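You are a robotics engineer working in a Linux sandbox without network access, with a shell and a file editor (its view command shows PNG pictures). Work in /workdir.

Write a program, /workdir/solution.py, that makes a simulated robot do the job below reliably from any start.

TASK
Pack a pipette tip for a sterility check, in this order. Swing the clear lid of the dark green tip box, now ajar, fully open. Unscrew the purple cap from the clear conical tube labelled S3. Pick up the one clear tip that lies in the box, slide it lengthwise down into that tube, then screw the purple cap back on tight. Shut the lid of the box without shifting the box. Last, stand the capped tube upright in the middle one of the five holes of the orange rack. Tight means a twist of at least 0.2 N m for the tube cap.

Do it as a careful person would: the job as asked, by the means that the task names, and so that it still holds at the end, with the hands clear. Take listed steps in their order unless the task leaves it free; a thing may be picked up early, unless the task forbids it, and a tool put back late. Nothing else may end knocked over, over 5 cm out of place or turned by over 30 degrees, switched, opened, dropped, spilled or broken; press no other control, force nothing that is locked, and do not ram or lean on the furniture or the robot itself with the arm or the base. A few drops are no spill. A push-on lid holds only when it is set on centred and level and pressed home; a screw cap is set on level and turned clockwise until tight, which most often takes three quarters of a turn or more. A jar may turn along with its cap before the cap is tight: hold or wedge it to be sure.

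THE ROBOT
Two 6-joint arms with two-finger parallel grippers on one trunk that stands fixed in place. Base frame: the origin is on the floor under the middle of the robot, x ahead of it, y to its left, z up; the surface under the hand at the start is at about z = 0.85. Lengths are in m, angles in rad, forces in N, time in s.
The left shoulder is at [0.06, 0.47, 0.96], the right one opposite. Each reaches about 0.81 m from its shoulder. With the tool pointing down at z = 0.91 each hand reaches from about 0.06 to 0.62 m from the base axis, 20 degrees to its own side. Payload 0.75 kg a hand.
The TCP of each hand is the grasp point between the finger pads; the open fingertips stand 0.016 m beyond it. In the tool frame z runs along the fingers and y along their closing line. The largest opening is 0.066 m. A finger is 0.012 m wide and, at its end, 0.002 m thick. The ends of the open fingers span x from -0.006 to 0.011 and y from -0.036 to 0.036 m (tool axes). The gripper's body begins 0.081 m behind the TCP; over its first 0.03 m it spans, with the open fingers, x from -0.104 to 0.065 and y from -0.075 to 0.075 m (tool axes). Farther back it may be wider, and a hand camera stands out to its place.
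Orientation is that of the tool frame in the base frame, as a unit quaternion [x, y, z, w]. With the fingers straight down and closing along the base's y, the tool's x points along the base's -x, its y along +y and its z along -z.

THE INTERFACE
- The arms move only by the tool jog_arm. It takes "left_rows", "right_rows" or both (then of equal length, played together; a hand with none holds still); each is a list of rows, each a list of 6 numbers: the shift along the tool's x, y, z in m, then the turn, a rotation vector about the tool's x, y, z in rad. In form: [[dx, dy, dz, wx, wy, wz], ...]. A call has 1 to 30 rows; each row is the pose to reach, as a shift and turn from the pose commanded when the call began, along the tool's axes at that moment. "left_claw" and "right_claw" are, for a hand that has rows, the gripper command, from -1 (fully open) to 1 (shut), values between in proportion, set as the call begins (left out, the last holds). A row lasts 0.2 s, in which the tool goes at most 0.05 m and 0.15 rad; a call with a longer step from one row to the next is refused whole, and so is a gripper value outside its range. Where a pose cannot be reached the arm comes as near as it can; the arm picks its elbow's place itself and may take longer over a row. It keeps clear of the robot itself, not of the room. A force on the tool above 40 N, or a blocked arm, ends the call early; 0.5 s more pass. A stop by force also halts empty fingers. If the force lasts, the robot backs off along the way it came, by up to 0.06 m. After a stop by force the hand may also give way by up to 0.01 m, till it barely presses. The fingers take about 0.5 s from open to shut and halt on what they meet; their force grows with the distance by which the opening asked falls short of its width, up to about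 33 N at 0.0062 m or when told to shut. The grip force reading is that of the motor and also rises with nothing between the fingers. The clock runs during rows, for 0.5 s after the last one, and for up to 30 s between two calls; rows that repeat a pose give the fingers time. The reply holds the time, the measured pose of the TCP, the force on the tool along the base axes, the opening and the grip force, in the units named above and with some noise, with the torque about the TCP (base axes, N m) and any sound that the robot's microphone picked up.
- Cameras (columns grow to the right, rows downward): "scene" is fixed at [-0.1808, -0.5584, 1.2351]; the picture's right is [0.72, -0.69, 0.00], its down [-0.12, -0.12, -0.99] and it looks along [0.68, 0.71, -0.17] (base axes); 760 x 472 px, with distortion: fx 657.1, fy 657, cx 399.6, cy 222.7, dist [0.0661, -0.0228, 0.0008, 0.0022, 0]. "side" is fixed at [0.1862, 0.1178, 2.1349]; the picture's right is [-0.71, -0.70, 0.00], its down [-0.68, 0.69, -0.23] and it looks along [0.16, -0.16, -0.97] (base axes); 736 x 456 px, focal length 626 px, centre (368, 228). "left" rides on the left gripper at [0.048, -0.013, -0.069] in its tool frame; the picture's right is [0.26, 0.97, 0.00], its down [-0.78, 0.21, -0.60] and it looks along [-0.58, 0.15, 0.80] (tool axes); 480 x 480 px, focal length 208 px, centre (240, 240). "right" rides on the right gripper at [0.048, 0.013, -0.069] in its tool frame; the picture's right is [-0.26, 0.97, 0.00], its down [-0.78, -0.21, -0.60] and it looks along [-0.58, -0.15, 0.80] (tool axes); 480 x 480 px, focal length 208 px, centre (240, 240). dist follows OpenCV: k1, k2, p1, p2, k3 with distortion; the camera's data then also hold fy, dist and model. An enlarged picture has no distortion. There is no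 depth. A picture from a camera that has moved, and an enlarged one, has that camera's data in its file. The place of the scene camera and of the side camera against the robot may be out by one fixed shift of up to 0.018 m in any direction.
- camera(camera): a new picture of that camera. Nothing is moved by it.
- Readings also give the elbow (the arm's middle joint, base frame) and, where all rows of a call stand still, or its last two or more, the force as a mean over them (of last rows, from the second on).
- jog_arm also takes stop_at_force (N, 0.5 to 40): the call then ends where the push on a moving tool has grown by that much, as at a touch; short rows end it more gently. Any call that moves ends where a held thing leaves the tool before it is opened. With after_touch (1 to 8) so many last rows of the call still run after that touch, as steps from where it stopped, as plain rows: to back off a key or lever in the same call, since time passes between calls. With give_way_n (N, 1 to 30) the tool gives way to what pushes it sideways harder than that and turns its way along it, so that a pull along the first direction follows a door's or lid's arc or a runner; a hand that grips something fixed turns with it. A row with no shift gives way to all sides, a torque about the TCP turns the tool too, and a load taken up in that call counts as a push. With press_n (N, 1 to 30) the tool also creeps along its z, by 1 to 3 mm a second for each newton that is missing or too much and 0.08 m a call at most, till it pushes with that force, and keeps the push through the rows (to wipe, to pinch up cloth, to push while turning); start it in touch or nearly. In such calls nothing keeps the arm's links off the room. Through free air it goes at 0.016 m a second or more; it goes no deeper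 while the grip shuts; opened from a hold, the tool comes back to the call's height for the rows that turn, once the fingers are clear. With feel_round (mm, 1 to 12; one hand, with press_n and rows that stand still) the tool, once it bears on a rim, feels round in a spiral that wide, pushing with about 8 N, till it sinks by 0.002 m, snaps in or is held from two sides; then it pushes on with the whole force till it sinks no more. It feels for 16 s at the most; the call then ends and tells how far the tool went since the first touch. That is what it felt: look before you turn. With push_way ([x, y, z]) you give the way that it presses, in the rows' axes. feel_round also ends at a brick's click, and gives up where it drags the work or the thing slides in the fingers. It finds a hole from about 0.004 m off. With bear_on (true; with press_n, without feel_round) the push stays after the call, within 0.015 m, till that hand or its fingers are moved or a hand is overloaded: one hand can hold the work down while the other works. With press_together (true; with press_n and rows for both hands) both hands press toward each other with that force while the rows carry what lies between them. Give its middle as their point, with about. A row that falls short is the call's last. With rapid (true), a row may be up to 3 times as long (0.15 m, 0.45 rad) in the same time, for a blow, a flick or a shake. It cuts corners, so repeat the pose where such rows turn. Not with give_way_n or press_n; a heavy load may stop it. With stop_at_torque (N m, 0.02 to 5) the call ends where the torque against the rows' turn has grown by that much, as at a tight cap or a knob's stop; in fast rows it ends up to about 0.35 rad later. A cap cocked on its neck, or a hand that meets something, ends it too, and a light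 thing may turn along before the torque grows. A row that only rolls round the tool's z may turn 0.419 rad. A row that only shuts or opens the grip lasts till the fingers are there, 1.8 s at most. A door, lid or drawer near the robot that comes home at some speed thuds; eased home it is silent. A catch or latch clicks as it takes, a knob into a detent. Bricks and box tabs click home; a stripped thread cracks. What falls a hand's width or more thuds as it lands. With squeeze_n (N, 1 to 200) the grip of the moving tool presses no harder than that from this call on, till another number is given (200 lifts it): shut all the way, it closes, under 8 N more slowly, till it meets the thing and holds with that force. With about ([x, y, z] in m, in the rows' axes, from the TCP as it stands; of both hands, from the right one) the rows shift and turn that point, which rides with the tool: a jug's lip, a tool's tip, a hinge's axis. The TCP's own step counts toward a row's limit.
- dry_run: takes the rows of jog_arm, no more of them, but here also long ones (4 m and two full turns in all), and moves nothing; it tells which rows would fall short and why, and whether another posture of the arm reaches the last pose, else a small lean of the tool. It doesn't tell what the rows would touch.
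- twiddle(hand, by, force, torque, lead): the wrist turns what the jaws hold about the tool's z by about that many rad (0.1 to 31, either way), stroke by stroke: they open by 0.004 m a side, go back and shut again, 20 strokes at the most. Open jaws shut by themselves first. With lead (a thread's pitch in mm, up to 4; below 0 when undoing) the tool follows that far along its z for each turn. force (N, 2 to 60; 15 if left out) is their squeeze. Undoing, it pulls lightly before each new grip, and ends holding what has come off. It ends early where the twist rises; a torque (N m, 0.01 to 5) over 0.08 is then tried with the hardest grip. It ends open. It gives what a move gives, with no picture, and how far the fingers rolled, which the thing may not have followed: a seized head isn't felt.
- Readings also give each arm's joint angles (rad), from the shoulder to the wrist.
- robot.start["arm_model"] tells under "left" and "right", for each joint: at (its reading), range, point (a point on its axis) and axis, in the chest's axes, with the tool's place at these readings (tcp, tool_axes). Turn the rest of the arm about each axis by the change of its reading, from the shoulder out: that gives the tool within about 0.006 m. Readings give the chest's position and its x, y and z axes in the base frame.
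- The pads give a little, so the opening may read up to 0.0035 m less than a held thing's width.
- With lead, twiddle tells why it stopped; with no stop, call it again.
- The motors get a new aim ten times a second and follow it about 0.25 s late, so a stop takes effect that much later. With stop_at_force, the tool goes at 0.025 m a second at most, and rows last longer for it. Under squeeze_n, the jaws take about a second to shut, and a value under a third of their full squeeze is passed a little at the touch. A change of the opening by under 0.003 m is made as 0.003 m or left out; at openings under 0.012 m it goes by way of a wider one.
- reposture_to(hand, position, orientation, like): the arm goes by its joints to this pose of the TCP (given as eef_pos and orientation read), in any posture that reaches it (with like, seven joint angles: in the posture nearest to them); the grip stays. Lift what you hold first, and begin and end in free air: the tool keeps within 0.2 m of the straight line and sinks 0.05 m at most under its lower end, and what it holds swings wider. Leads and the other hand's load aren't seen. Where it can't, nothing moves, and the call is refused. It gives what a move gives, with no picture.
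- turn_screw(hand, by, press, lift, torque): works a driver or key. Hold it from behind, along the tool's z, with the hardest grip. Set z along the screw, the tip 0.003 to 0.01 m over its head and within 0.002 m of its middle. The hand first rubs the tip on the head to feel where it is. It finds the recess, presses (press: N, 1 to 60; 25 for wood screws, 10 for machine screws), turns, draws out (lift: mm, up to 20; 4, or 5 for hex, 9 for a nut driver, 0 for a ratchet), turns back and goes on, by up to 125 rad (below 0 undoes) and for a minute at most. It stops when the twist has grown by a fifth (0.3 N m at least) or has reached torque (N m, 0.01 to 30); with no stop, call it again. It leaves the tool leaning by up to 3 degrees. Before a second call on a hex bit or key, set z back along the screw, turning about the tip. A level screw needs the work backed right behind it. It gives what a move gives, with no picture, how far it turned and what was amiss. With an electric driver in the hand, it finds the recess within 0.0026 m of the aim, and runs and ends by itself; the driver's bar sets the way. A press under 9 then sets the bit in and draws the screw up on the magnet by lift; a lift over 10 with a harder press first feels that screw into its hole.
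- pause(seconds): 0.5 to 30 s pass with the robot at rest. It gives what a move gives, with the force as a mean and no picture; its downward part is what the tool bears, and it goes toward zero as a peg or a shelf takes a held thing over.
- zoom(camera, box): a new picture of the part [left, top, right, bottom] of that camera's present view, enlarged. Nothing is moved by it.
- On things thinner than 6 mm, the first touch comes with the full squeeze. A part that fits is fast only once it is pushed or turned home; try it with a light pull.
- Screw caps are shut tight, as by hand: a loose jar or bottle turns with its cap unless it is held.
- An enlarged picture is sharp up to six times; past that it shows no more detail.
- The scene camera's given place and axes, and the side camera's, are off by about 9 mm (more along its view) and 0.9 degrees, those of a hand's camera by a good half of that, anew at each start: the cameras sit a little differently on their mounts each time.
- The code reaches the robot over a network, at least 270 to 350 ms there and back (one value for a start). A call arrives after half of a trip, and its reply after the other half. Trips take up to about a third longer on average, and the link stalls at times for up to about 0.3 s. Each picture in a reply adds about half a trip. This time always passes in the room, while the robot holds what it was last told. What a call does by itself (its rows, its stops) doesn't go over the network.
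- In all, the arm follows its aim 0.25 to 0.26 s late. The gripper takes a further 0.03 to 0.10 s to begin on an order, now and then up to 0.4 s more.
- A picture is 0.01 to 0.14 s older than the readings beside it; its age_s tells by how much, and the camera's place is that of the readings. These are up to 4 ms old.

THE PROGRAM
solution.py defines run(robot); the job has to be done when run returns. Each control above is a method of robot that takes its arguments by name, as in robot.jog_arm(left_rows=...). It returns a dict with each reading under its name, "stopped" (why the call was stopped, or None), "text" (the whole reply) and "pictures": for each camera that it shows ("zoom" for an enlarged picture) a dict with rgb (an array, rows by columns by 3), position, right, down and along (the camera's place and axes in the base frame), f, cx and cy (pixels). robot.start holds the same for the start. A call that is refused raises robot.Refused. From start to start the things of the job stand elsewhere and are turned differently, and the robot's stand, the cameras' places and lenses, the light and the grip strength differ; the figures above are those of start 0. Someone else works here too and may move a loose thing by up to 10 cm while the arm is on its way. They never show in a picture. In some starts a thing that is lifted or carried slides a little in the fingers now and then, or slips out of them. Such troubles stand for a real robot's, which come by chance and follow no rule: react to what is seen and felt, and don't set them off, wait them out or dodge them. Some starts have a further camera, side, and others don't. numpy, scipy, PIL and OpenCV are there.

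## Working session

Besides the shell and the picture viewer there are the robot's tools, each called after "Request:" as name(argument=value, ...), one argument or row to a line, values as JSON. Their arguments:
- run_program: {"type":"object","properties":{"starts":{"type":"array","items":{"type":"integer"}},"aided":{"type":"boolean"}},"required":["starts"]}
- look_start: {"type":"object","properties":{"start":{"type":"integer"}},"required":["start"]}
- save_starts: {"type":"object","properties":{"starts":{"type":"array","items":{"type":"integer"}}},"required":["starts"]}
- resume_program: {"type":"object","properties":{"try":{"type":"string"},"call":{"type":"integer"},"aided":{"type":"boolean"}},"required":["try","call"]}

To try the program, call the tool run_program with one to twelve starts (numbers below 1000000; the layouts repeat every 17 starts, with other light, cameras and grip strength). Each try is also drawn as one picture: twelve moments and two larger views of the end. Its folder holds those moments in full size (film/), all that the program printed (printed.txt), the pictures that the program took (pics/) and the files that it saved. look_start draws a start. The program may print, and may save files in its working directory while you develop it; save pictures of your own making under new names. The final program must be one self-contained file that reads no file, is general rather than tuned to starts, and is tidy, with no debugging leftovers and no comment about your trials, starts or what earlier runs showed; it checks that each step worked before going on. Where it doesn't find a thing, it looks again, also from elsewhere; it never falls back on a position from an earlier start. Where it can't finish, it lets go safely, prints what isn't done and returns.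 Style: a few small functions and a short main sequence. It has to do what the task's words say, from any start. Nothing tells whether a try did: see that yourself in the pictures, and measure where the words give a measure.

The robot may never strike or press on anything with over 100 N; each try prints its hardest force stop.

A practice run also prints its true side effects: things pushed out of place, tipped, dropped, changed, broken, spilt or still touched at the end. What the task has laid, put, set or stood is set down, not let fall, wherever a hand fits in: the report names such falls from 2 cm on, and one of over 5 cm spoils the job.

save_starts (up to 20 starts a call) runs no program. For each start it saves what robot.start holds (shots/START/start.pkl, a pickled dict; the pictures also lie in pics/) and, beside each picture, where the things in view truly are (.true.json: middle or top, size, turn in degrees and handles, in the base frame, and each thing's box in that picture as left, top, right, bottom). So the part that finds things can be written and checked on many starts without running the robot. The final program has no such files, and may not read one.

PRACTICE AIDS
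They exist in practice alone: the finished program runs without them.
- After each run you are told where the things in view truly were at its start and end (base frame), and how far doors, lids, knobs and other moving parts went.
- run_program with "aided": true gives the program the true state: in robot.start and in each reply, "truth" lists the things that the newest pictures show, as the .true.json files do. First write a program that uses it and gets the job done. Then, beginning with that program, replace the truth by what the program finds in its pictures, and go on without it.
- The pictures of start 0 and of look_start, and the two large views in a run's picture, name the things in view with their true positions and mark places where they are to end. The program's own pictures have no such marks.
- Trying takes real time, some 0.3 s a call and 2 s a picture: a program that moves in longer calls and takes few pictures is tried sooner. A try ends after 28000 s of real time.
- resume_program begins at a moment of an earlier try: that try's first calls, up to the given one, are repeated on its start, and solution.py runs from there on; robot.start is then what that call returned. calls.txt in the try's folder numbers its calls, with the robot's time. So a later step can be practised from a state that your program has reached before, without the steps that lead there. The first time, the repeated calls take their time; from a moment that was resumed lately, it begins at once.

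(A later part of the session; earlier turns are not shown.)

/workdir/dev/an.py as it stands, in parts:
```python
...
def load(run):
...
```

View /workdir/v/a.png

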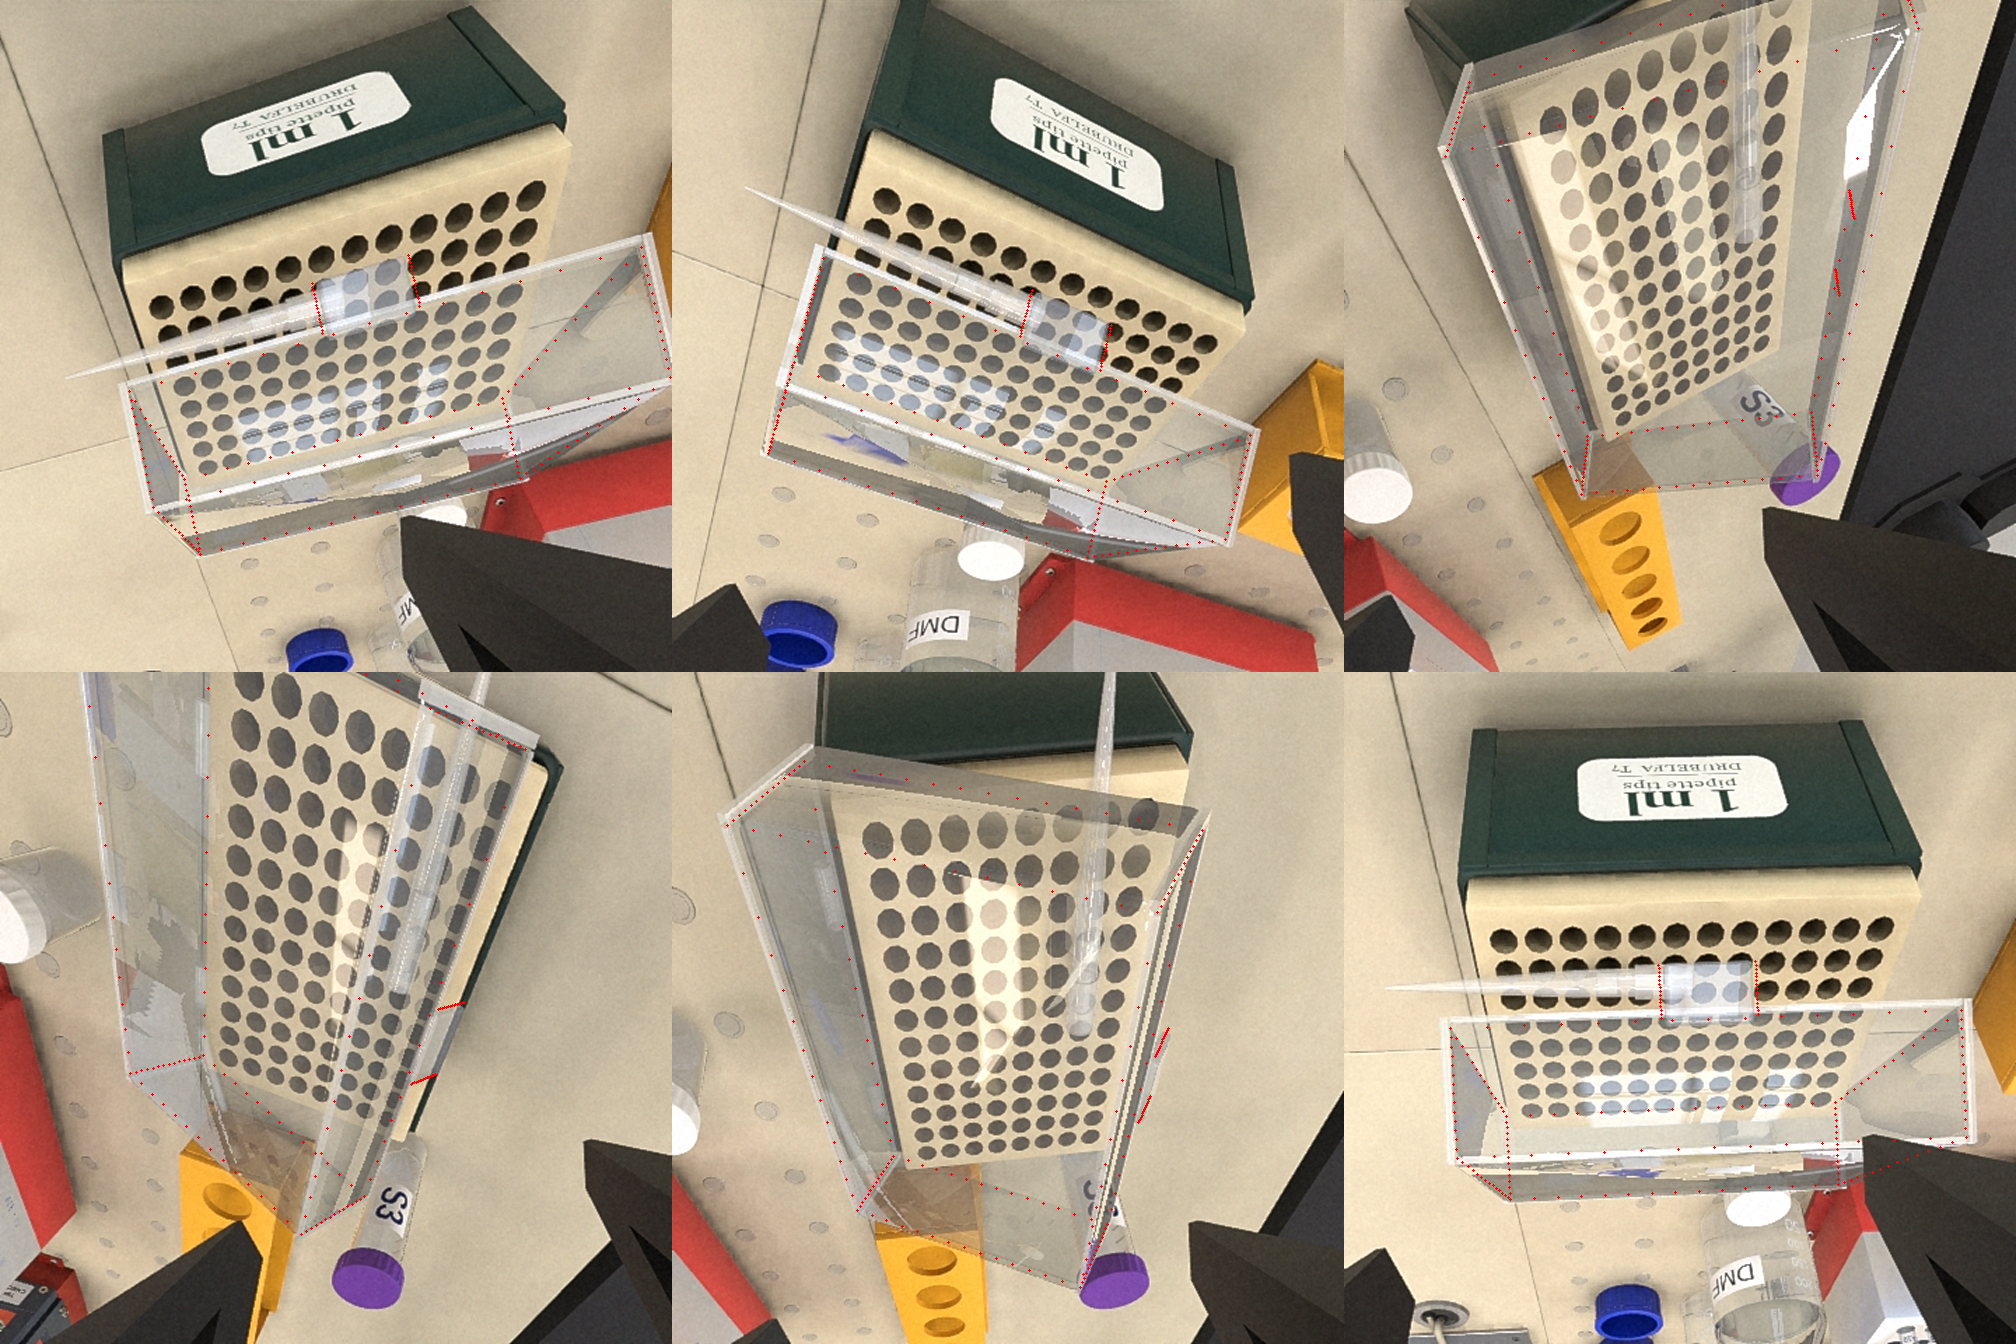

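```bash
cd /workdir && ls -la . dev runs v | head -150 && cat dev/base.py
```

```text
.:
total 48
drwxr-xr-x  8 agent agent 4096 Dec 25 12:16 .
drwxr-xr-x 22 root  root  4096 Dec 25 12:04 ..
drwxr-xr-x  2 agent agent 4096 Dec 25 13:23 dev
-rw-r--r--  1 agent agent  751 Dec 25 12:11 mont.py
drwxr-xr-x  2 agent agent 4096 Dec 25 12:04 pics
drwxr-xr-x 10 agent agent 4096 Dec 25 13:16 runs
drwxr-xr-x 19 agent agent 4096 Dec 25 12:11 shots
-rw-r--r--  1 agent agent 5371 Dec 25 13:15 solution.py
drwxr-xr-x  3 agent agent 4096 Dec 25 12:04 start0
-rw-r--r--  1 agent agent  599 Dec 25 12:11 summ.py
drwxr-xr-x  2 agent agent 4096 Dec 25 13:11 v

dev:
total 84
drwxr-xr-x 2 agent agent 4096 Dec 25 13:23 .
drwxr-xr-x 8 agent agent 4096 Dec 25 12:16 ..
-rw-r--r-- 1 agent agent  772 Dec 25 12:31 a1.py
-rw-r--r-- 1 agent agent  887 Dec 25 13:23 a10.py
-rw-r--r-- 1 agent agent  851 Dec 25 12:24 a2.py
-rw-r--r-- 1 agent agent 1709 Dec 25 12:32 a3.py
-rw-r--r-- 1 agent agent  670 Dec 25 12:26 a4.py
-rw-r--r-- 1 agent agent 1724 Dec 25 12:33 a5.py
-rw-r--r-- 1 agent agent 2480 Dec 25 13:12 a6.py
-rw-r--r-- 1 agent agent  813 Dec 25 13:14 a7.py
-rw-r--r-- 1 agent agent 1025 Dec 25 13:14 a8.py
-rw-r--r-- 1 agent agent 1018 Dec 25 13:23 a9.py
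-rw-r--r-- 1 agent agent  800 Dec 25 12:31 an.py
-rw-r--r-- 1 agent agent 4637 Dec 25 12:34 base.py
-rw-r--r-- 1 agent agent  925 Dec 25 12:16 e1.py
-rw-r--r-- 1 agent agent 1017 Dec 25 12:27 e2.py
-rw-r--r-- 1 agent agent 1237 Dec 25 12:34 e3.py
-rw-r--r-- 1 agent agent  734 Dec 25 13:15 e4.py
-rw-r--r-- 1 agent agent 4623 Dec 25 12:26 vis.py

runs:
total 40
drwxr-xr-x 10 agent agent 4096 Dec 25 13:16 .
drwxr-xr-x  8 agent agent 4096 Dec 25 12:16 ..
drwxr-xr-x  4 agent agent 4096 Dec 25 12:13 002_start0
drwxr-xr-x  4 agent agent 4096 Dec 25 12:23 003_start0
drwxr-xr-x  4 agent agent 4096 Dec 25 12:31 004_start1
drwxr-xr-x  4 agent agent 4096 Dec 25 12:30 004_start14
drwxr-xr-x  4 agent agent 4096 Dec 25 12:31 004_start4
drwxr-xr-x  4 agent agent 4096 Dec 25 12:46 005_start14
drwxr-xr-x  4 agent agent 4096 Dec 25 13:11 005_start4
drwxr-xr-x  4 agent agent 4096 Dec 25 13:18 006_start4

v:
total 7272
drwxr-xr-x 2 agent agent    4096 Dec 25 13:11 .
drwxr-xr-x 8 agent agent    4096 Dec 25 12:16 ..
-rw-r--r-- 1 agent agent 4285565 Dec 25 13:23 a.png
-rw-r--r-- 1 agent agent 2121352 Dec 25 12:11 b.png
-rw-r--r-- 1 agent agent  159422 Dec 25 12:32 r003_0.pkl
-rw-r--r-- 1 agent agent   77343 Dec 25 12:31 r004.pkl
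-rw-r--r-- 1 agent agent   84146 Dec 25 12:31 r004_1.pkl
-rw-r--r-- 1 agent agent   77343 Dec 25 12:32 r004_14.pkl
-rw-r--r-- 1 agent agent   80102 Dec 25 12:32 r004_4.pkl
-rw-r--r-- 1 agent agent  186207 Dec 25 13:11 r005_14.pkl
-rw-r--r-- 1 agent agent  183092 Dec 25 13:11 r005_4.pkl
-rw-r--r-- 1 agent agent  169840 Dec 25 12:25 r3.pkl
import numpy as np, cv2, pickle, time
from scipy.spatial.transform import Rotation as Rot
np.set_printoptions(precision=4, suppress=True, linewidth=160)
def pose(R, p):
    T=np.eye(4); T[:3,:3]=R; T[:3,3]=p; return T
def inv(T): return pose(T[:3,:3].T, -T[:3,:3].T@T[:3,3])
def rot(v): return Rot.from_rotvec(v).as_matrix()
def rvec(R): return Rot.from_matrix(R).as_rotvec()
def six(T): return np.r_[T[:3,3], rvec(T[:3,:3])]
def unsix(v): return pose(rot(v[3:]), v[:3])
DOWN=np.diag([-1.,1,-1])
def tool(p, yaw=0, pitch=0, roll=0):
    "yaw: heading of tool -x when down; pitch: lean of z toward heading"
    return pose(rot([0,0,yaw])@rot([0,-pitch,0])@DOWN@rot([0,0,roll]), p)
J=[0,1,3,4,5,6]
class Kin:
    def __init__(s, start, side):
        m=start['arm_model'][side]; c=np.array(start['chest position'])
        s.at=np.array(m['at'])[J]; s.lim=np.array(m['range'])[J]
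        s.pt=np.array(m['point'])[J]+[0,0,0.96]; a=np.array(m['axis'])[J]; s.ax=a/np.linalg.norm(a,axis=1)[:,None]
        u,_,v=np.linalg.svd(np.array(m['tool_axes']).T)
        s.T0=pose(u@v, np.array(m['tcp'])+[0,0,0.96])
    def fk(s,q,jac=False):
        T=np.eye(4); P=[];A=[]
        for p,a,d in zip(s.pt,s.ax,np.asarray(q)-s.at):
            P.append(T[:3,:3]@p+T[:3,3]); A.append(T[:3,:3]@a)
            R=rot(a*d); T=T@pose(R,p-R@p)
        T=T@s.T0
        if not jac: return T
        P=np.array(P);A=np.array(A)
        return T, np.vstack([np.cross(A,T[:3,3]-P).T, A.T]), P, A
    def ik(s,T,q0):
        q=np.array(q0,float)
        for i in range(60):
            F,Jm,_,_=s.fk(q,True)
            e=np.r_[T[:3,3]-F[:3,3], rvec(T[:3,:3]@F[:3,:3].T)]
            if np.linalg.norm(e)<1e-6: break
            d=Jm.T@np.linalg.solve(Jm@Jm.T+1e-5*np.eye(6),e)
            q=np.clip(q+d/max(1,abs(d).max()/0.3),s.lim[:,0],s.lim[:,1])
        return q, np.linalg.norm(e)
LOG=[]
def slim(r): return {k:v for k,v in r.items() if k!='pictures'}
class Bot:
    def __init__(s, robot):
        s.r=robot; s.last=robot.start; s.n=0
        s.kin={h:Kin(robot.start,h) for h in('left','right')} if 'arm_model' in robot.start else None
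        s.cmd={h:s.T(h) for h in('left','right')}
        s.truth={t['name']:t for t in robot.start.get('truth',[])}
        LOG.append(('start',{},slim(robot.start),None))
    def T(s,h): return pose(Rot.from_quat(s.last[h+'_orientation']).as_matrix(), s.last[h+'_eef_pos'])
    def q(s,h): return np.array(s.last[h+'_joint angles'])[J]
    def call(s,name,**k):
        r=getattr(s.r,name)(**k); s.n+=1
        if 'left_eef_pos' in r: s.last=r
        for t in r.get('truth',[]): s.truth[t['name']]=t
        LOG.append((name,k,slim(r),{'n':s.n,'cmd':{h:c.copy() for h,c in s.cmd.items()},'state':slim(s.last),'pics':{c:{a:b for a,b in p.items() if a!='rgb'} for c,p in r.get('pictures',{}).items()}}))
        return r
    def path(s,h,Ts,claw=None,**k):
        for i in range(0,len(Ts),30):
            part=Ts[i:i+30]; C=inv(s.cmd[h])
            a={h+'_rows':[six(C@T).tolist() for T in part]}
            if claw is not None: a[h+'_claw']=claw
            s.cmd[h]=part[-1].copy()
            r=s.call('jog_arm',**a,**k)
            if r['stopped']:
                print('stopped',r['stopped']); s.cmd[h]=s.T(h); break
        return r
    def line(s,A,B,v=0.03,w=0.12,hold=1):
        d=B[:3,3]-A[:3,3]; rv=rvec(B[:3,:3]@A[:3,:3].T)
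        n=int(max(1,np.ceil(max(np.linalg.norm(d)/v,np.linalg.norm(rv)/w))))
        return [pose(rot(rv*t)@A[:3,:3],A[:3,3]+d*t) for t in np.arange(1,n+1)/n]+[B]*hold
    def move(s,h,T,v=0.03,w=0.12,hold=1,**k): return s.path(h,s.line(s.cmd[h],T,v,w,hold),**k)
    def err(s,h):
        M=s.T(h);C=s.cmd[h]; return np.r_[(M[:3,3]-C[:3,3])*1000,np.degrees(rvec(M[:3,:3]@C[:3,:3].T))].round(1)
    def cam(s,h):
        c=np.array([0.048,0.013 if h=='right' else -0.013,-0.069]); sg=1 if h=='right' else -1
        z=np.array([-0.58,-0.15*sg,0.80]); x=np.array([-0.26*sg,0.97,0]); z/=np.linalg.norm(z); x-=z*(x@z); x/=np.linalg.norm(x)
        return pose(np.c_[x,np.cross(z,x),z],c)
    def zoom_at(s,h,p,rad):
        c=(inv(s.T(h)@s.cam(h))@np.r_[p,1])[:3]; u=240+208.4*c[:2]/c[2]; w=max(40,208.4*rad/c[2]*np.linalg.norm(c)/c[2]+20); w=min(w,240)
        u=np.clip(u,w,480-w)
        return s.call('zoom',camera=h,box=[int(u[0]-w),int(u[1]-w),int(u[0]+w),int(u[1]+w)])
    def save(s): pickle.dump(LOG,open('log.pkl','wb'))
def seven(q): return [float(x) for x in np.insert(q,2,0.0)]
def repost(b,h,q):
    T=b.kin[h].fk(q); b.cmd[h]=T
    return b.call('reposture_to',hand=h,position=T[:3,3].tolist(),orientation=Rot.from_matrix(T[:3,:3]).as_quat().tolist(),like=seven(q))
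```

```bash
cd /workdir && cat dev/vis.py && cat dev/an.py && cat mont.py
```

```text
from scipy import ndimage, optimize
from scipy.spatial import cKDTree
def cam_pose(pic): 
    u,_,v=np.linalg.svd(np.c_[pic['right'],pic['down'],pic['along']]); return pose(u@v,pic['position'])
def project(pic,C,P):
    c=(np.asarray(P)-C[:3,3])@C[:3,:3]
    return c[...,:2]/np.maximum(c[...,2:],1e-3)*pic['f']+[pic['cx'],pic['cy']]
def rays(pic,C,uv):
    uv=np.asarray(uv,float); d=np.concatenate([(uv-[pic['cx'],pic['cy']])/pic['f'],np.ones(uv.shape[:-1]+(1,))],-1)
    return d@C[:3,:3].T
def on_level(pic,C,uv,z):
    d=rays(pic,C,uv); return C[:3,3]+d*((z-C[2,3])/d[...,2:])
def sample(img,uv):
    uv=(uv-0.5).astype(np.float32)
    return cv2.remap(img,uv[...,0],uv[...,1],cv2.INTER_LINEAR,borderMode=cv2.BORDER_REPLICATE)
PITCH=0.0095
def grid_holes(pic,C,guess,half=0.13,res=0.0005):
    a=np.arange(-half,half,res); P=np.stack(np.broadcast_arrays(guess[0]+a[:,None],guess[1]+a[None,:],guess[2]),-1)
    uv=project(pic,C,P); H,W=pic['rgb'].shape[:2]
    ok=(uv[...,0]>0)&(uv[...,0]<W)&(uv[...,1]>0)&(uv[...,1]<H)
    g=np.log(sample(pic['rgb'][...,:2].astype(np.float32).mean(2),uv)+20)
    s=0.0022/res
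    xx,yy,xy=[ndimage.gaussian_filter(g,s,order=o)*s*s for o in((2,0),(0,2),(1,1))]
    blob=(xx+yy)/2-np.hypot((xx-yy)/2,xy)
    blob[~ndimage.binary_erosion(ok,iterations=7)]=0
    i,j=np.nonzero((blob==ndimage.maximum_filter(blob,11))&(blob>0.012))
    if len(i)<30: return None
    L=xx+yy
    di=(L[i+1,j]-L[i-1,j])/(2*(2*L[i,j]-L[i+1,j]-L[i-1,j])+1e-9); dj=(L[i,j+1]-L[i,j-1])/(2*(2*L[i,j]-L[i,j+1]-L[i,j-1])+1e-9)
    pts=np.c_[guess[0]-half+(i+np.clip(di,-1,1))*res, guess[1]-half+(j+np.clip(dj,-1,1))*res]
    tree=cKDTree(pts); d,nb=tree.query(pts,9)
    v=pts[nb[:,1:]]-pts[:,None]
    rough=np.abs(d[:,1:5]/PITCH-1).max(1)+np.linalg.norm(v.sum(1),axis=1)/PITCH
    cells=np.stack(np.meshgrid(np.arange(-12,13),np.arange(-12,13),indexing='ij'),-1).reshape(-1,2).astype(float)
    best=None
    for k in np.argsort(rough)[:5]:
        e=v[k,0]; Hm=np.array([[e[0],-e[1],pts[k,0]],[e[1],e[0],pts[k,1]],[0,0,1]])
        for reach in(1,2,3,5,8,12,12):
            c=cells[np.abs(cells).max(1)<=reach]
            dd,m=tree.query(cv2.perspectiveTransform(c[None],Hm)[0]); hit=dd<(0.0025 if reach==1 else 0.0013)
            if hit.sum()<7: break
            Hm,_=cv2.findHomography(c[hit],pts[m[hit]])
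            if Hm is None: break
        else:
            if best is None or hit.sum()>len(best[0]): best=c[hit].astype(int),pts[m[hit]],Hm
    if best is None: return None
    c,p,Hm=best
    opts=[]
    for n0,n1 in((8,12),(12,8)):
        for a0 in range(-n0+1,1):
            for a1 in range(-n1+1,1):
                ins=(c[:,0]>=a0)&(c[:,0]<a0+n0)&(c[:,1]>=a1)&(c[:,1]<a1+n1)
                opts.append((ins.sum(),n0,n1,a0,a1,ins))
    opts.sort(key=lambda o:-o[0]); n,n0,n1,a0,a1,ins=opts[0]
    if n<45 or n-opts[1][0]<3: return None
    m=(c[ins]-[a0+(n0-1)/2,a1+(n1-1)/2])*PITCH
    if n0==12: m=m[:,::-1]*[1,-1]
    p=p[ins]
    if (m[:,0]*(p[:,0]-p[:,0].mean())).sum()<0: m=-m
    return np.c_[m,np.zeros(n)], project(pic,C,np.c_[p,np.full(n,guess[2])])
def solve_view(pic,X0,model,uv):
    "pose of the model in the camera"
    f=lambda v:(project(pic,inv(X0@unsix(v)),model)-uv).ravel()
    r=optimize.least_squares(f,np.zeros(6),loss='soft_l1',f_scale=0.4)
    return X0@unsix(r.x), np.sqrt(np.mean(f(r.x)**2))
def edge_points(pic,img,C,P,N,reach,steps=25):
    "where img rises most along N about the points P: pixels and strength"
    s=np.linspace(-reach,reach,steps); uv=project(pic,C,P[:,None]+N[:,None]*s[:,None])
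    g=ndimage.gaussian_filter1d(sample(img,uv),1.2,axis=1,order=1,mode='nearest')
    k=np.clip(g.argmax(1),1,steps-2); n=np.arange(len(P)); a,b,c=g[n,k-1],g[n,k],g[n,k+1]
    t=k+np.clip((a-c)/(2*(a-2*b+c)-1e-9),-1,1)
    return project(pic,C,P+N*(-reach+t*(s[1]-s[0]))[:,None]), np.where((b>=a)&(b>=c),b,0)
HOLES=np.array([[(i-3.5)*PITCH,(j-5.5)*PITCH,0] for i in range(8) for j in range(12)])
def refine_grid(pic,X):
    a=np.arange(12)*np.pi/6; N=np.tile(np.c_[np.cos(a),np.sin(a),0*a],(96,1)); cen=np.repeat(HOLES,12,0)
    img=pic['rgb'][...,:2].astype(np.float32).mean(2); r=0.0037; H,W=img.shape
    for reach in(0.0014,0.0009):
        uv,s=edge_points(pic,img,inv(X),cen+N*r,N,reach)
        ok=(s>0.3*np.percentile(s,75))&(uv>2).all(1)&(uv<[W-2,H-2]).all(1)
        f=lambda v:(np.linalg.norm(on_level(pic,inv(X@unsix(v[:6])),uv[ok],0)-cen[ok],axis=1)-r-v[6])*1000
        o=optimize.least_squares(f,np.zeros(7),loss='cauchy',f_scale=0.12,x_scale=[1,1,1,10,10,10,1])
        X=X@unsix(o.x[:6]); r+=o.x[6]
    return X,r,np.median(abs(o.fun)),ok.sum()
exec(open('/workdir/dev/base.py').read()); exec(open('/workdir/dev/vis.py').read())
import glob,json,sys
def load(run):
    run='/workdir/runs/'+run.replace('_','_start')
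    L=pickle.load(open(run+'/log.pkl','rb')); files=sorted(f for f in glob.glob(run+'/pics/*.png') if '/000_' not in f)
    out=[]; k=0
    for name,args,r,x in L[1:]:
        for c,p in x['pics'].items():
            p=dict(p); p['file']=files[k]; p['rgb']=cv2.imread(files[k])[...,::-1].copy(); k+=1
            p['cam']=args.get('camera'); p['state']=x['state']; p['cmd']=x['cmd']; p['n']=x['n']; p['truth']={t['name']:t for t in r.get('truth',[])}; out.append(p)
    return L,out
def Tof(st,h): return pose(Rot.from_quat(st[h+'_orientation']).as_matrix(), st[h+'_eef_pos'])
sys.path.append('/workdir'); from mont import mont
import sys, numpy as np, cv2
def mont(ims, cols, out, scale=1.0):
    h=max(i.shape[0] for i in ims); w=max(i.shape[1] for i in ims)
    rows=(len(ims)+cols-1)//cols
    M=np.zeros((rows*h,cols*w,3),np.uint8)
    for k,i in enumerate(ims):
        M[(k//cols)*h:(k//cols)*h+i.shape[0],(k%cols)*w:(k%cols)*w+i.shape[1]]=i
    if scale!=1: M=cv2.resize(M,None,fx=scale,fy=scale,interpolation=cv2.INTER_AREA if scale<1 else cv2.INTER_CUBIC)
    cv2.imwrite(out,M)
if __name__=='__main__':
    out=sys.argv[1]; cols=int(sys.argv[2]); sc=float(sys.argv[3])
    ims=[]
    for f in sys.argv[4:]:
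        i=cv2.imread(f); cv2.putText(i,'/'.join(f.split('/')[-3:]).replace('pics/','')[-28:],(4,16),0,0.55,(0,0,255),2); ims.append(i)
    mont(ims,cols,out,sc)
```

View /workdir/start0/pics/000_scene.png

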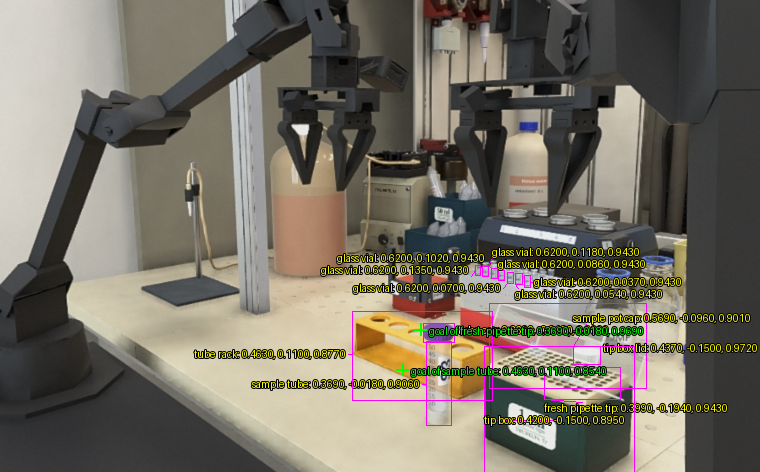

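```bash
cd /workdir && cat shots/0/pics/000_scene.true.json | python3 -c "
import json,sys
d=json.load(sys.stdin)
for t in (d if isinstance(d,list) else d['things']): print(t)
" | cut -c1-420 | head -30; cat summ.py; python3 summ.py | head -60
```

```text
{'name': 'tip box lid', 'centre': [0.437, -0.15, 0.972], 'handles': [[0.381, -0.15, 0.972]], 'moves': 'turns', 'axis': [0.0, 1.0, 0.0], 'pivot': [0.47, -0.15, 0.927], 'now': 29.8, 'shut_open': [0.0, 115.0], 'box': [489, 303, 646, 388]}
{'name': 'sample tube', 'centre': [0.369, -0.018, 0.906], 'size': [0.029, 0.028, 0.113], 'yaw': -96.0, 'tilt': 0, 'foot_top_z': [0.85, 0.963], 'box': [426, 341, 451, 425]}
{'name': 'fresh pipette tip', 'centre': [0.399, -0.194, 0.943], 'size': [0.01, 0.01, 0.088], 'yaw': 8.0, 'tilt': 93, 'foot_top_z': [0.935, 0.951], 'box': [544, 367, 620, 399]}
{'name': 'tube rack hole 3', 'top': [0.463, 0.11, 0.854], 'size': [0.032, 0.032], 'yaw': -90.0}
{'name': 'tube cap', 'centre': [0.369, -0.018, 0.96], 'size': [0.035, 0.035, 0.012], 'yaw': -96.0, 'tilt': 0, 'foot_top_z': [0.954, 0.966], 'box': [423, 323, 454, 342]}
{'name': 'tip box', 'centre': [0.42, -0.15, 0.895], 'size': [0.128, 0.092, 0.09], 'yaw': -90.0, 'tilt': 0, 'foot_top_z': [0.85, 0.94], 'box': [484, 346, 634, 476]}
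{'name': 'tube rack', 'centre': [0.463, 0.11, 0.877], 'size': [0.22, 0.072, 0.055], 'yaw': -90.0, 'tilt': 0, 'foot_top_z': [0.85, 0.905], 'box': [352, 311, 492, 400]}
{'name': 'sample pot cap', 'centre': [0.569, -0.096, 0.901], 'size': [0.034, 0.034, 0.012], 'yaw': -90.0, 'tilt': 0, 'foot_top_z': [0.895, 0.907], 'box': [573, 346, 600, 364]}
{'name': 'sample pot', 'centre': [0.569, -0.096, 0.877], 'size': [0.032, 0.032, 0.054], 'yaw': -90.0, 'tilt': 0, 'foot_top_z': [0.85, 0.904]}
{'name': 'glass vial', 'centre': [0.62, 0.086, 0.943], 'size': [0.009, 0.009, 0.06], 'yaw': -99.0, 'tilt': 0, 'foot_top_z': [0.914, 0.973], 'box': [498, 270, 504, 280]}
{'name': 'glass vial', 'centre': [0.62, 0.07, 0.943], 'size': [0.009, 0.009, 0.06], 'yaw': -62.0, 'tilt': 0, 'foot_top_z': [0.914, 0.973], 'box': [507, 272, 513, 283]}
{'name': 'glass vial', 'centre': [0.62, 0.102, 0.943], 'size': [0.009, 0.009, 0.06], 'yaw': -86.0, 'tilt': 0, 'foot_top_z': [0.914, 0.973], 'box': [491, 268, 497, 278]}
{'name': 'glass vial', 'centre': [0.62, 0.054, 0.943], 'size': [0.009, 0.009, 0.06], 'yaw': -75.0, 'tilt': 0, 'foot_top_z': [0.914, 0.973], 'box': [515, 273, 522, 284]}
{'name': 'glass vial', 'centre': [0.62, 0.118, 0.943], 'size': [0.009, 0.009, 0.06], 'yaw': -73.0, 'tilt': 0, 'foot_top_z': [0.914, 0.973], 'box': [482, 266, 488, 276]}
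{'name': 'glass vial', 'centre': [0.62, 0.037, 0.943], 'size': [0.009, 0.009, 0.06], 'yaw': -88.0, 'tilt': 0, 'foot_top_z': [0.914, 0.973], 'box': [524, 275, 530, 287]}
{'name': 'glass vial', 'centre': [0.62, 0.135, 0.943], 'size': [0.009, 0.009, 0.06], 'yaw': -110.0, 'tilt': 0, 'foot_top_z': [0.914, 0.973], 'box': [475, 265, 480, 275]}
import pickle, numpy as np, json, glob,sys
for s in range(17):
    d=pickle.load(open(f'shots/{s}/start.pkl','rb'))
    th={}
    for f in glob.glob(f'shots/{s}/pics/*.true.json'):
        for t in json.load(open(f))['things']: th[t['name']]=t
    print('---',s,list(d['pictures']),'L',d['left_eef_pos'],'R',d['right_eef_pos'],d['chest position'], 'sh',d['arm_model']['left']['point'][1],d['arm_model']['right']['point'][1])
    for n,t in th.items():
        if n in('glass vial','tube cap'): continue
        print('   ',n,{k:v for k,v in t.items() if k not in('name','box','moves','shut_open')})
--- 0 ['scene', 'right', 'left', 'side'] L [0.2798, 0.079, 1.1485] R [0.3019, -0.1852, 1.1498] [-0.0001, -0.0, 0.96] sh [0.06, 0.47, 0.0] [0.06, -0.47, 0.0]
    tip box lid {'centre': [0.437, -0.15, 0.972], 'handles': [[0.381, -0.15, 0.972]], 'axis': [0.0, 1.0, 0.0], 'pivot': [0.47, -0.15, 0.927], 'now': 29.8}
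    sample tube {'centre': [0.369, -0.018, 0.906], 'size': [0.029, 0.028, 0.113], 'yaw': -96.0, 'tilt': 0, 'foot_top_z': [0.85, 0.963]}
    fresh pipette tip {'centre': [0.399, -0.194, 0.943], 'size': [0.01, 0.01, 0.088], 'yaw': 8.0, 'tilt': 93, 'foot_top_z': [0.935, 0.951]}
    tube rack hole 3 {'top': [0.463, 0.11, 0.854], 'size': [0.032, 0.032], 'yaw': -90.0}
    tip box {'centre': [0.42, -0.15, 0.895], 'size': [0.128, 0.092, 0.09], 'yaw': -90.0, 'tilt': 0, 'foot_top_z': [0.85, 0.94]}
    tube rack {'centre': [0.463, 0.11, 0.877], 'size': [0.22, 0.072, 0.055], 'yaw': -90.0, 'tilt': 0, 'foot_top_z': [0.85, 0.905]}
    sample pot cap {'centre': [0.569, -0.096, 0.901], 'size': [0.034, 0.034, 0.012], 'yaw': -90.0, 'tilt': 0, 'foot_top_z': [0.895, 0.907]}
    sample pot {'centre': [0.569, -0.096, 0.877], 'size': [0.032, 0.032, 0.054], 'yaw': -90.0, 'tilt': 0, 'foot_top_z': [0.85, 0.904]}
--- 1 ['scene', 'right', 'left', 'side'] L [0.3005, 0.4696, 1.1581] R [0.2878, -0.2075, 1.15] [0.0001, -0.0001, 0.9598] sh [0.06, 0.47, 0.0] [0.06, -0.47, 0.0]
    tip box lid {'centre': [0.487, -0.15, 0.972], 'handles': [[0.431, -0.15, 0.972]], 'axis': [0.0, 1.0, 0.0], 'pivot': [0.52, -0.15, 0.927], 'now': 29.8}
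    sample tube {'centre': [0.325, -0.061, 0.906], 'size': [0.029, 0.028, 0.113], 'yaw': 28.0, 'tilt': 0, 'foot_top_z': [0.85, 0.963]}
    fresh pipette tip {'centre': [0.449, -0.194, 0.943], 'size': [0.01, 0.01, 0.088], 'yaw': 8.0, 'tilt': 93, 'foot_top_z': [0.935, 0.951]}
    tube rack hole 3 {'top': [0.513, 0.11, 0.854], 'size': [0.032, 0.032], 'yaw': -90.0}
    tip box {'centre': [0.47, -0.15, 0.895], 'size': [0.128, 0.092, 0.09], 'yaw': -90.0, 'tilt': 0, 'foot_top_z': [0.85, 0.94]}
    dispensing stand {'centre': [0.46, 0.725, 0.98], 'size': [0.17, 0.14, 0.26], 'yaw': -90.0, 'tilt': 0, 'foot_top_z': [0.85, 1.11]}
    sample pot cap {'centre': [0.619, -0.096, 0.901], 'size': [0.034, 0.034, 0.012], 'yaw': -90.0, 'tilt': 0, 'foot_top_z': [0.895, 0.907]}
    pipette plunger {'centre': [0.64, -0.45, 1.096], 'handles': [[0.64, -0.45, 1.099]], 'axis': [0.0, 0.0, -1.0], 'now': -0.0}
    hand pipette {'centre': [0.64, -0.45, 0.985], 'size': [0.034, 0.034, 0.183], 'yaw': -90.0, 'tilt': 180, 'foot_top_z': [0.894, 1.077]}
    sample pot {'centre': [0.619, -0.096, 0.877], 'size': [0.032, 0.032, 0.054], 'yaw': -90.0, 'tilt': 0, 'foot_top_z': [0.85, 0.904]}
--- 2 ['scene', 'right', 'left', 'side'] L [0.3007, 0.4699, 1.1586] R [0.2923, -0.2012, 1.1505] [0.0001, 0.0, 0.9599] sh [0.06, 0.47, 0.0] [0.06, -0.47, 0.0]
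    tip box lid {'centre': [0.437, -0.15, 0.972], 'handles': [[0.381, -0.15, 0.972]], 'axis': [0.0, 1.0, 0.0], 'pivot': [0.47, -0.15, 0.927], 'now': 29.8}
    sample tube {'centre': [0.46, -0.037, 0.906], 'size': [0.029, 0.028, 0.113], 'yaw': 147.0, 'tilt': 0, 'foot_top_z': [0.85, 0.963]}
    fresh pipette tip {'centre': [0.399, -0.194, 0.943], 'size': [0.01, 0.01, 0.088], 'yaw': 8.0, 'tilt': 93, 'foot_top_z': [0.935, 0.951]}
    tube rack hole 3 {'top': [0.463, 0.11, 0.854], 'size': [0.032, 0.032], 'yaw': -90.0}
    tip box {'centre': [0.42, -0.15, 0.895], 'size': [0.128, 0.092, 0.09], 'yaw': -90.0, 'tilt': 0, 'foot_top_z': [0.85, 0.94]}
    sample pot cap {'centre': [0.569, -0.096, 0.901], 'size': [0.034, 0.034, 0.012], 'yaw': -90.0, 'tilt': 0, 'foot_top_z': [0.895, 0.907]}
    pipette plunger {'centre': [0.59, -0.45, 1.096], 'handles': [[0.59, -0.45, 1.099]], 'axis': [0.0, 0.0, -1.0], 'now': -0.0}
    dispensing stand {'centre': [0.41, 0.725, 0.98], 'size': [0.17, 0.14, 0.26], 'yaw': -90.0, 'tilt': 0, 'foot_top_z': [0.85, 1.11]}
    sample pot {'centre': [0.569, -0.096, 0.877], 'size': [0.032, 0.032, 0.054], 'yaw': -90.0, 'tilt': 0, 'foot_top_z': [0.85, 0.904]}
    hand pipette {'centre': [0.59, -0.45, 0.985], 'size': [0.034, 0.034, 0.183], 'yaw': -90.0, 'tilt': 180, 'foot_top_z': [0.894, 1.077]}
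    tube rack {'centre': [0.463, 0.11, 0.877], 'size': [0.22, 0.072, 0.055], 'yaw': -90.0, 'tilt': 0, 'foot_top_z': [0.85, 0.905]}
--- 3 ['scene', 'right', 'left', 'side'] L [0.3003, 0.4699, 1.1579] R [0.2804, -0.2167, 1.1506] [0.0, 0.0, 0.96] sh [0.06, 0.47, 0.0] [0.06, -0.47, 0.0]
    tip box lid {'centre': [0.437, -0.2, 0.972], 'handles': [[0.381, -0.2, 0.972]], 'axis': [0.0, 1.0, 0.0], 'pivot': [0.47, -0.2, 0.927], 'now': 29.8}
    sample tube {'centre': [0.306, -0.045, 0.906], 'size': [0.029, 0.028, 0.113], 'yaw': 123.0, 'tilt': 0, 'foot_top_z': [0.85, 0.963]}
    fresh pipette tip {'centre': [0.399, -0.244, 0.943], 'size': [0.01, 0.01, 0.088], 'yaw': 8.0, 'tilt': 93, 'foot_top_z': [0.935, 0.951]}
    tube rack hole 3 {'top': [0.463, 0.06, 0.854], 'size': [0.032, 0.032], 'yaw': -90.0}
    tip box {'centre': [0.42, -0.2, 0.895], 'size': [0.128, 0.092, 0.09], 'yaw': -90.0, 'tilt': 0, 'foot_top_z': [0.85, 0.94]}
    dispensing stand {'centre': [0.41, 0.675, 0.98], 'size': [0.17, 0.14, 0.26], 'yaw': -90.0, 'tilt': 0, 'foot_top_z': [0.85, 1.11]}
    sample pot cap {'centre': [0.569, -0.146, 0.901], 'size': [0.034, 0.034, 0.012], 'yaw': -90.0, 'tilt': 0, 'foot_top_z': [0.895, 0.907]}
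    sample pot {'centre': [0.569, -0.146, 0.877], 'size': [0.032, 0.032, 0.054], 'yaw': -90.0, 'tilt': 0, 'foot_top_z': [0.85, 0.904]}
    pipette plunger {'centre': [0.59, -0.5, 1.096], 'handles': [[0.59, -0.5, 1.099]], 'axis': [0.0, 0.0, -1.0], 'now': -0.0}
    tube rack {'centre': [0.463, 0.06, 0.877], 'size': [0.22, 0.072, 0.055], 'yaw': -90.0, 'tilt': 0, 'foot_top_z': [0.85, 0.905]}
    hand pipette {'centre': [0.59, -0.5, 0.985], 'size': [0.034, 0.034, 0.183], 'yaw': -90.0, 'tilt': 180, 'foot_top_z': [0.894, 1.077]}
--- 4 ['scene', 'right', 'left', 'side'] L [0.2999, 0.4698, 1.1582] R [0.2732, -0.2262, 1.1505] [-0.0002, 0.0001, 0.96] sh [0.06, 0.47, 0.0] [0.06, -0.47, 0.0]
    tip box lid {'centre': [0.437, -0.2, 0.972], 'handles': [[0.381, -0.2, 0.972]], 'axis': [0.0, 1.0, 0.0], 'pivot': [0.47, -0.2, 0.927], 'now': 29.8}
    sample tube {'centre': [0.322, -0.029, 0.906], 'size': [0.029, 0.028, 0.113], 'yaw': -161.0, 'tilt': 0, 'foot_top_z': [0.85, 0.963]}
    fresh pipette tip {'centre': [0.399, -0.244, 0.943], 'size': [0.01, 0.01, 0.088], 'yaw': 8.0, 'tilt': 93, 'foot_top_z': [0.935, 0.951]}
    tip box {'centre': [0.42, -0.2, 0.895], 'size': [0.128, 0.092, 0.09], 'yaw': -90.0, 'tilt': 0, 'foot_top_z': [0.85, 0.94]}
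    dispensing stand {'centre': [0.41, 0.675, 0.98], 'size': [0.17, 0.14, 0.26], 'yaw': -90.0, 'tilt': 0, 'foot_top_z': [0.85, 1.11]}
    sample pot cap {'centre': [0.569, -0.146, 0.901], 'size': [0.034, 0.034, 0.012], 'yaw': -90.0, 'tilt': 0, 'foot_top_z': [0.895, 0.907]}
    sample pot {'centre': [0.569, -0.146, 0.877], 'size': [0.032, 0.032, 0.054], 'yaw': -90.0, 'tilt': 0, 'foot_top_z': [0.85, 0.904]}
    pipette plunger {'centre': [0.59, -0.5, 1.096], 'handles': [[0.59, -0.5, 1.099]], 'axis': [0.0, 0.0, -1.0], 'now': -0.0}
    hand pipette {'centre': [0.59, -0.5, 0.985], 'size': [0.034, 0.034, 0.183], 'yaw': -90.0, 'tilt': 180, 'foot_top_z': [0.894, 1.077]}
    tube rack {'centre': [0.463, 0.06, 0.877], 'size': [0.22, 0.072, 0.055], 'yaw': -90.0, 'tilt': 0, 'foot_top_z': [0.85, 0.905]}
    carboy cap {'centre': [0.704, 0.667, 1.034], 'size': [0.07, 0.07, 0.344], 'yaw': -90.0, 'tilt': 0, 'foot_top_z': [0.862, 1.206]}
--- 5 ['scene', 'right', 'left', 'side'] L [0.3001, 0.4698, 1.1579] R [0.2912, -0.202, 1.1507] [0.0001, -0.0001, 0.9601] sh [0.06, 0.47, 0.0] [0.06, -0.47, 0.0]
    tip box lid {'centre': [0.487, -0.15, 0.972], 'handles': [[0.431, -0.15, 0.972]], 'axis': [0.0, 1.0, 0.0], 'pivot': [0.52, -0.15, 0.927], 'now': 29.8}
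    sample tube {'centre': [0.378, -0.077, 0.906], 'size': [0.029, 0.028, 0.113], 'yaw': 87.0, 'tilt': 0, 'foot_top_z': [0.85, 0.963]}
    fresh pipette tip {'centre': [0.449, -0.194, 0.943], 'size': [0.01, 0.01, 0.088], 'yaw': 8.0, 'tilt': 93, 'foot_top_z': [0.935, 0.951]}Traceback (most recent call last):
  File "/workdir/summ.py", line 10, in <module>
    print('   ',n,{k:v for k,v in t.items() if k not in('name','box','moves','shut_open')})
    ~~~~~^^^^^^^^^^^^^^^^^^^^^^^^^^^^^^^^^^^^^^^^^^^^^^^^^^^^^^^^^^^^^^^^^^^^^^^^^^^^^^^^^^
BrokenPipeError: [Errno 32] Broken pipe
```

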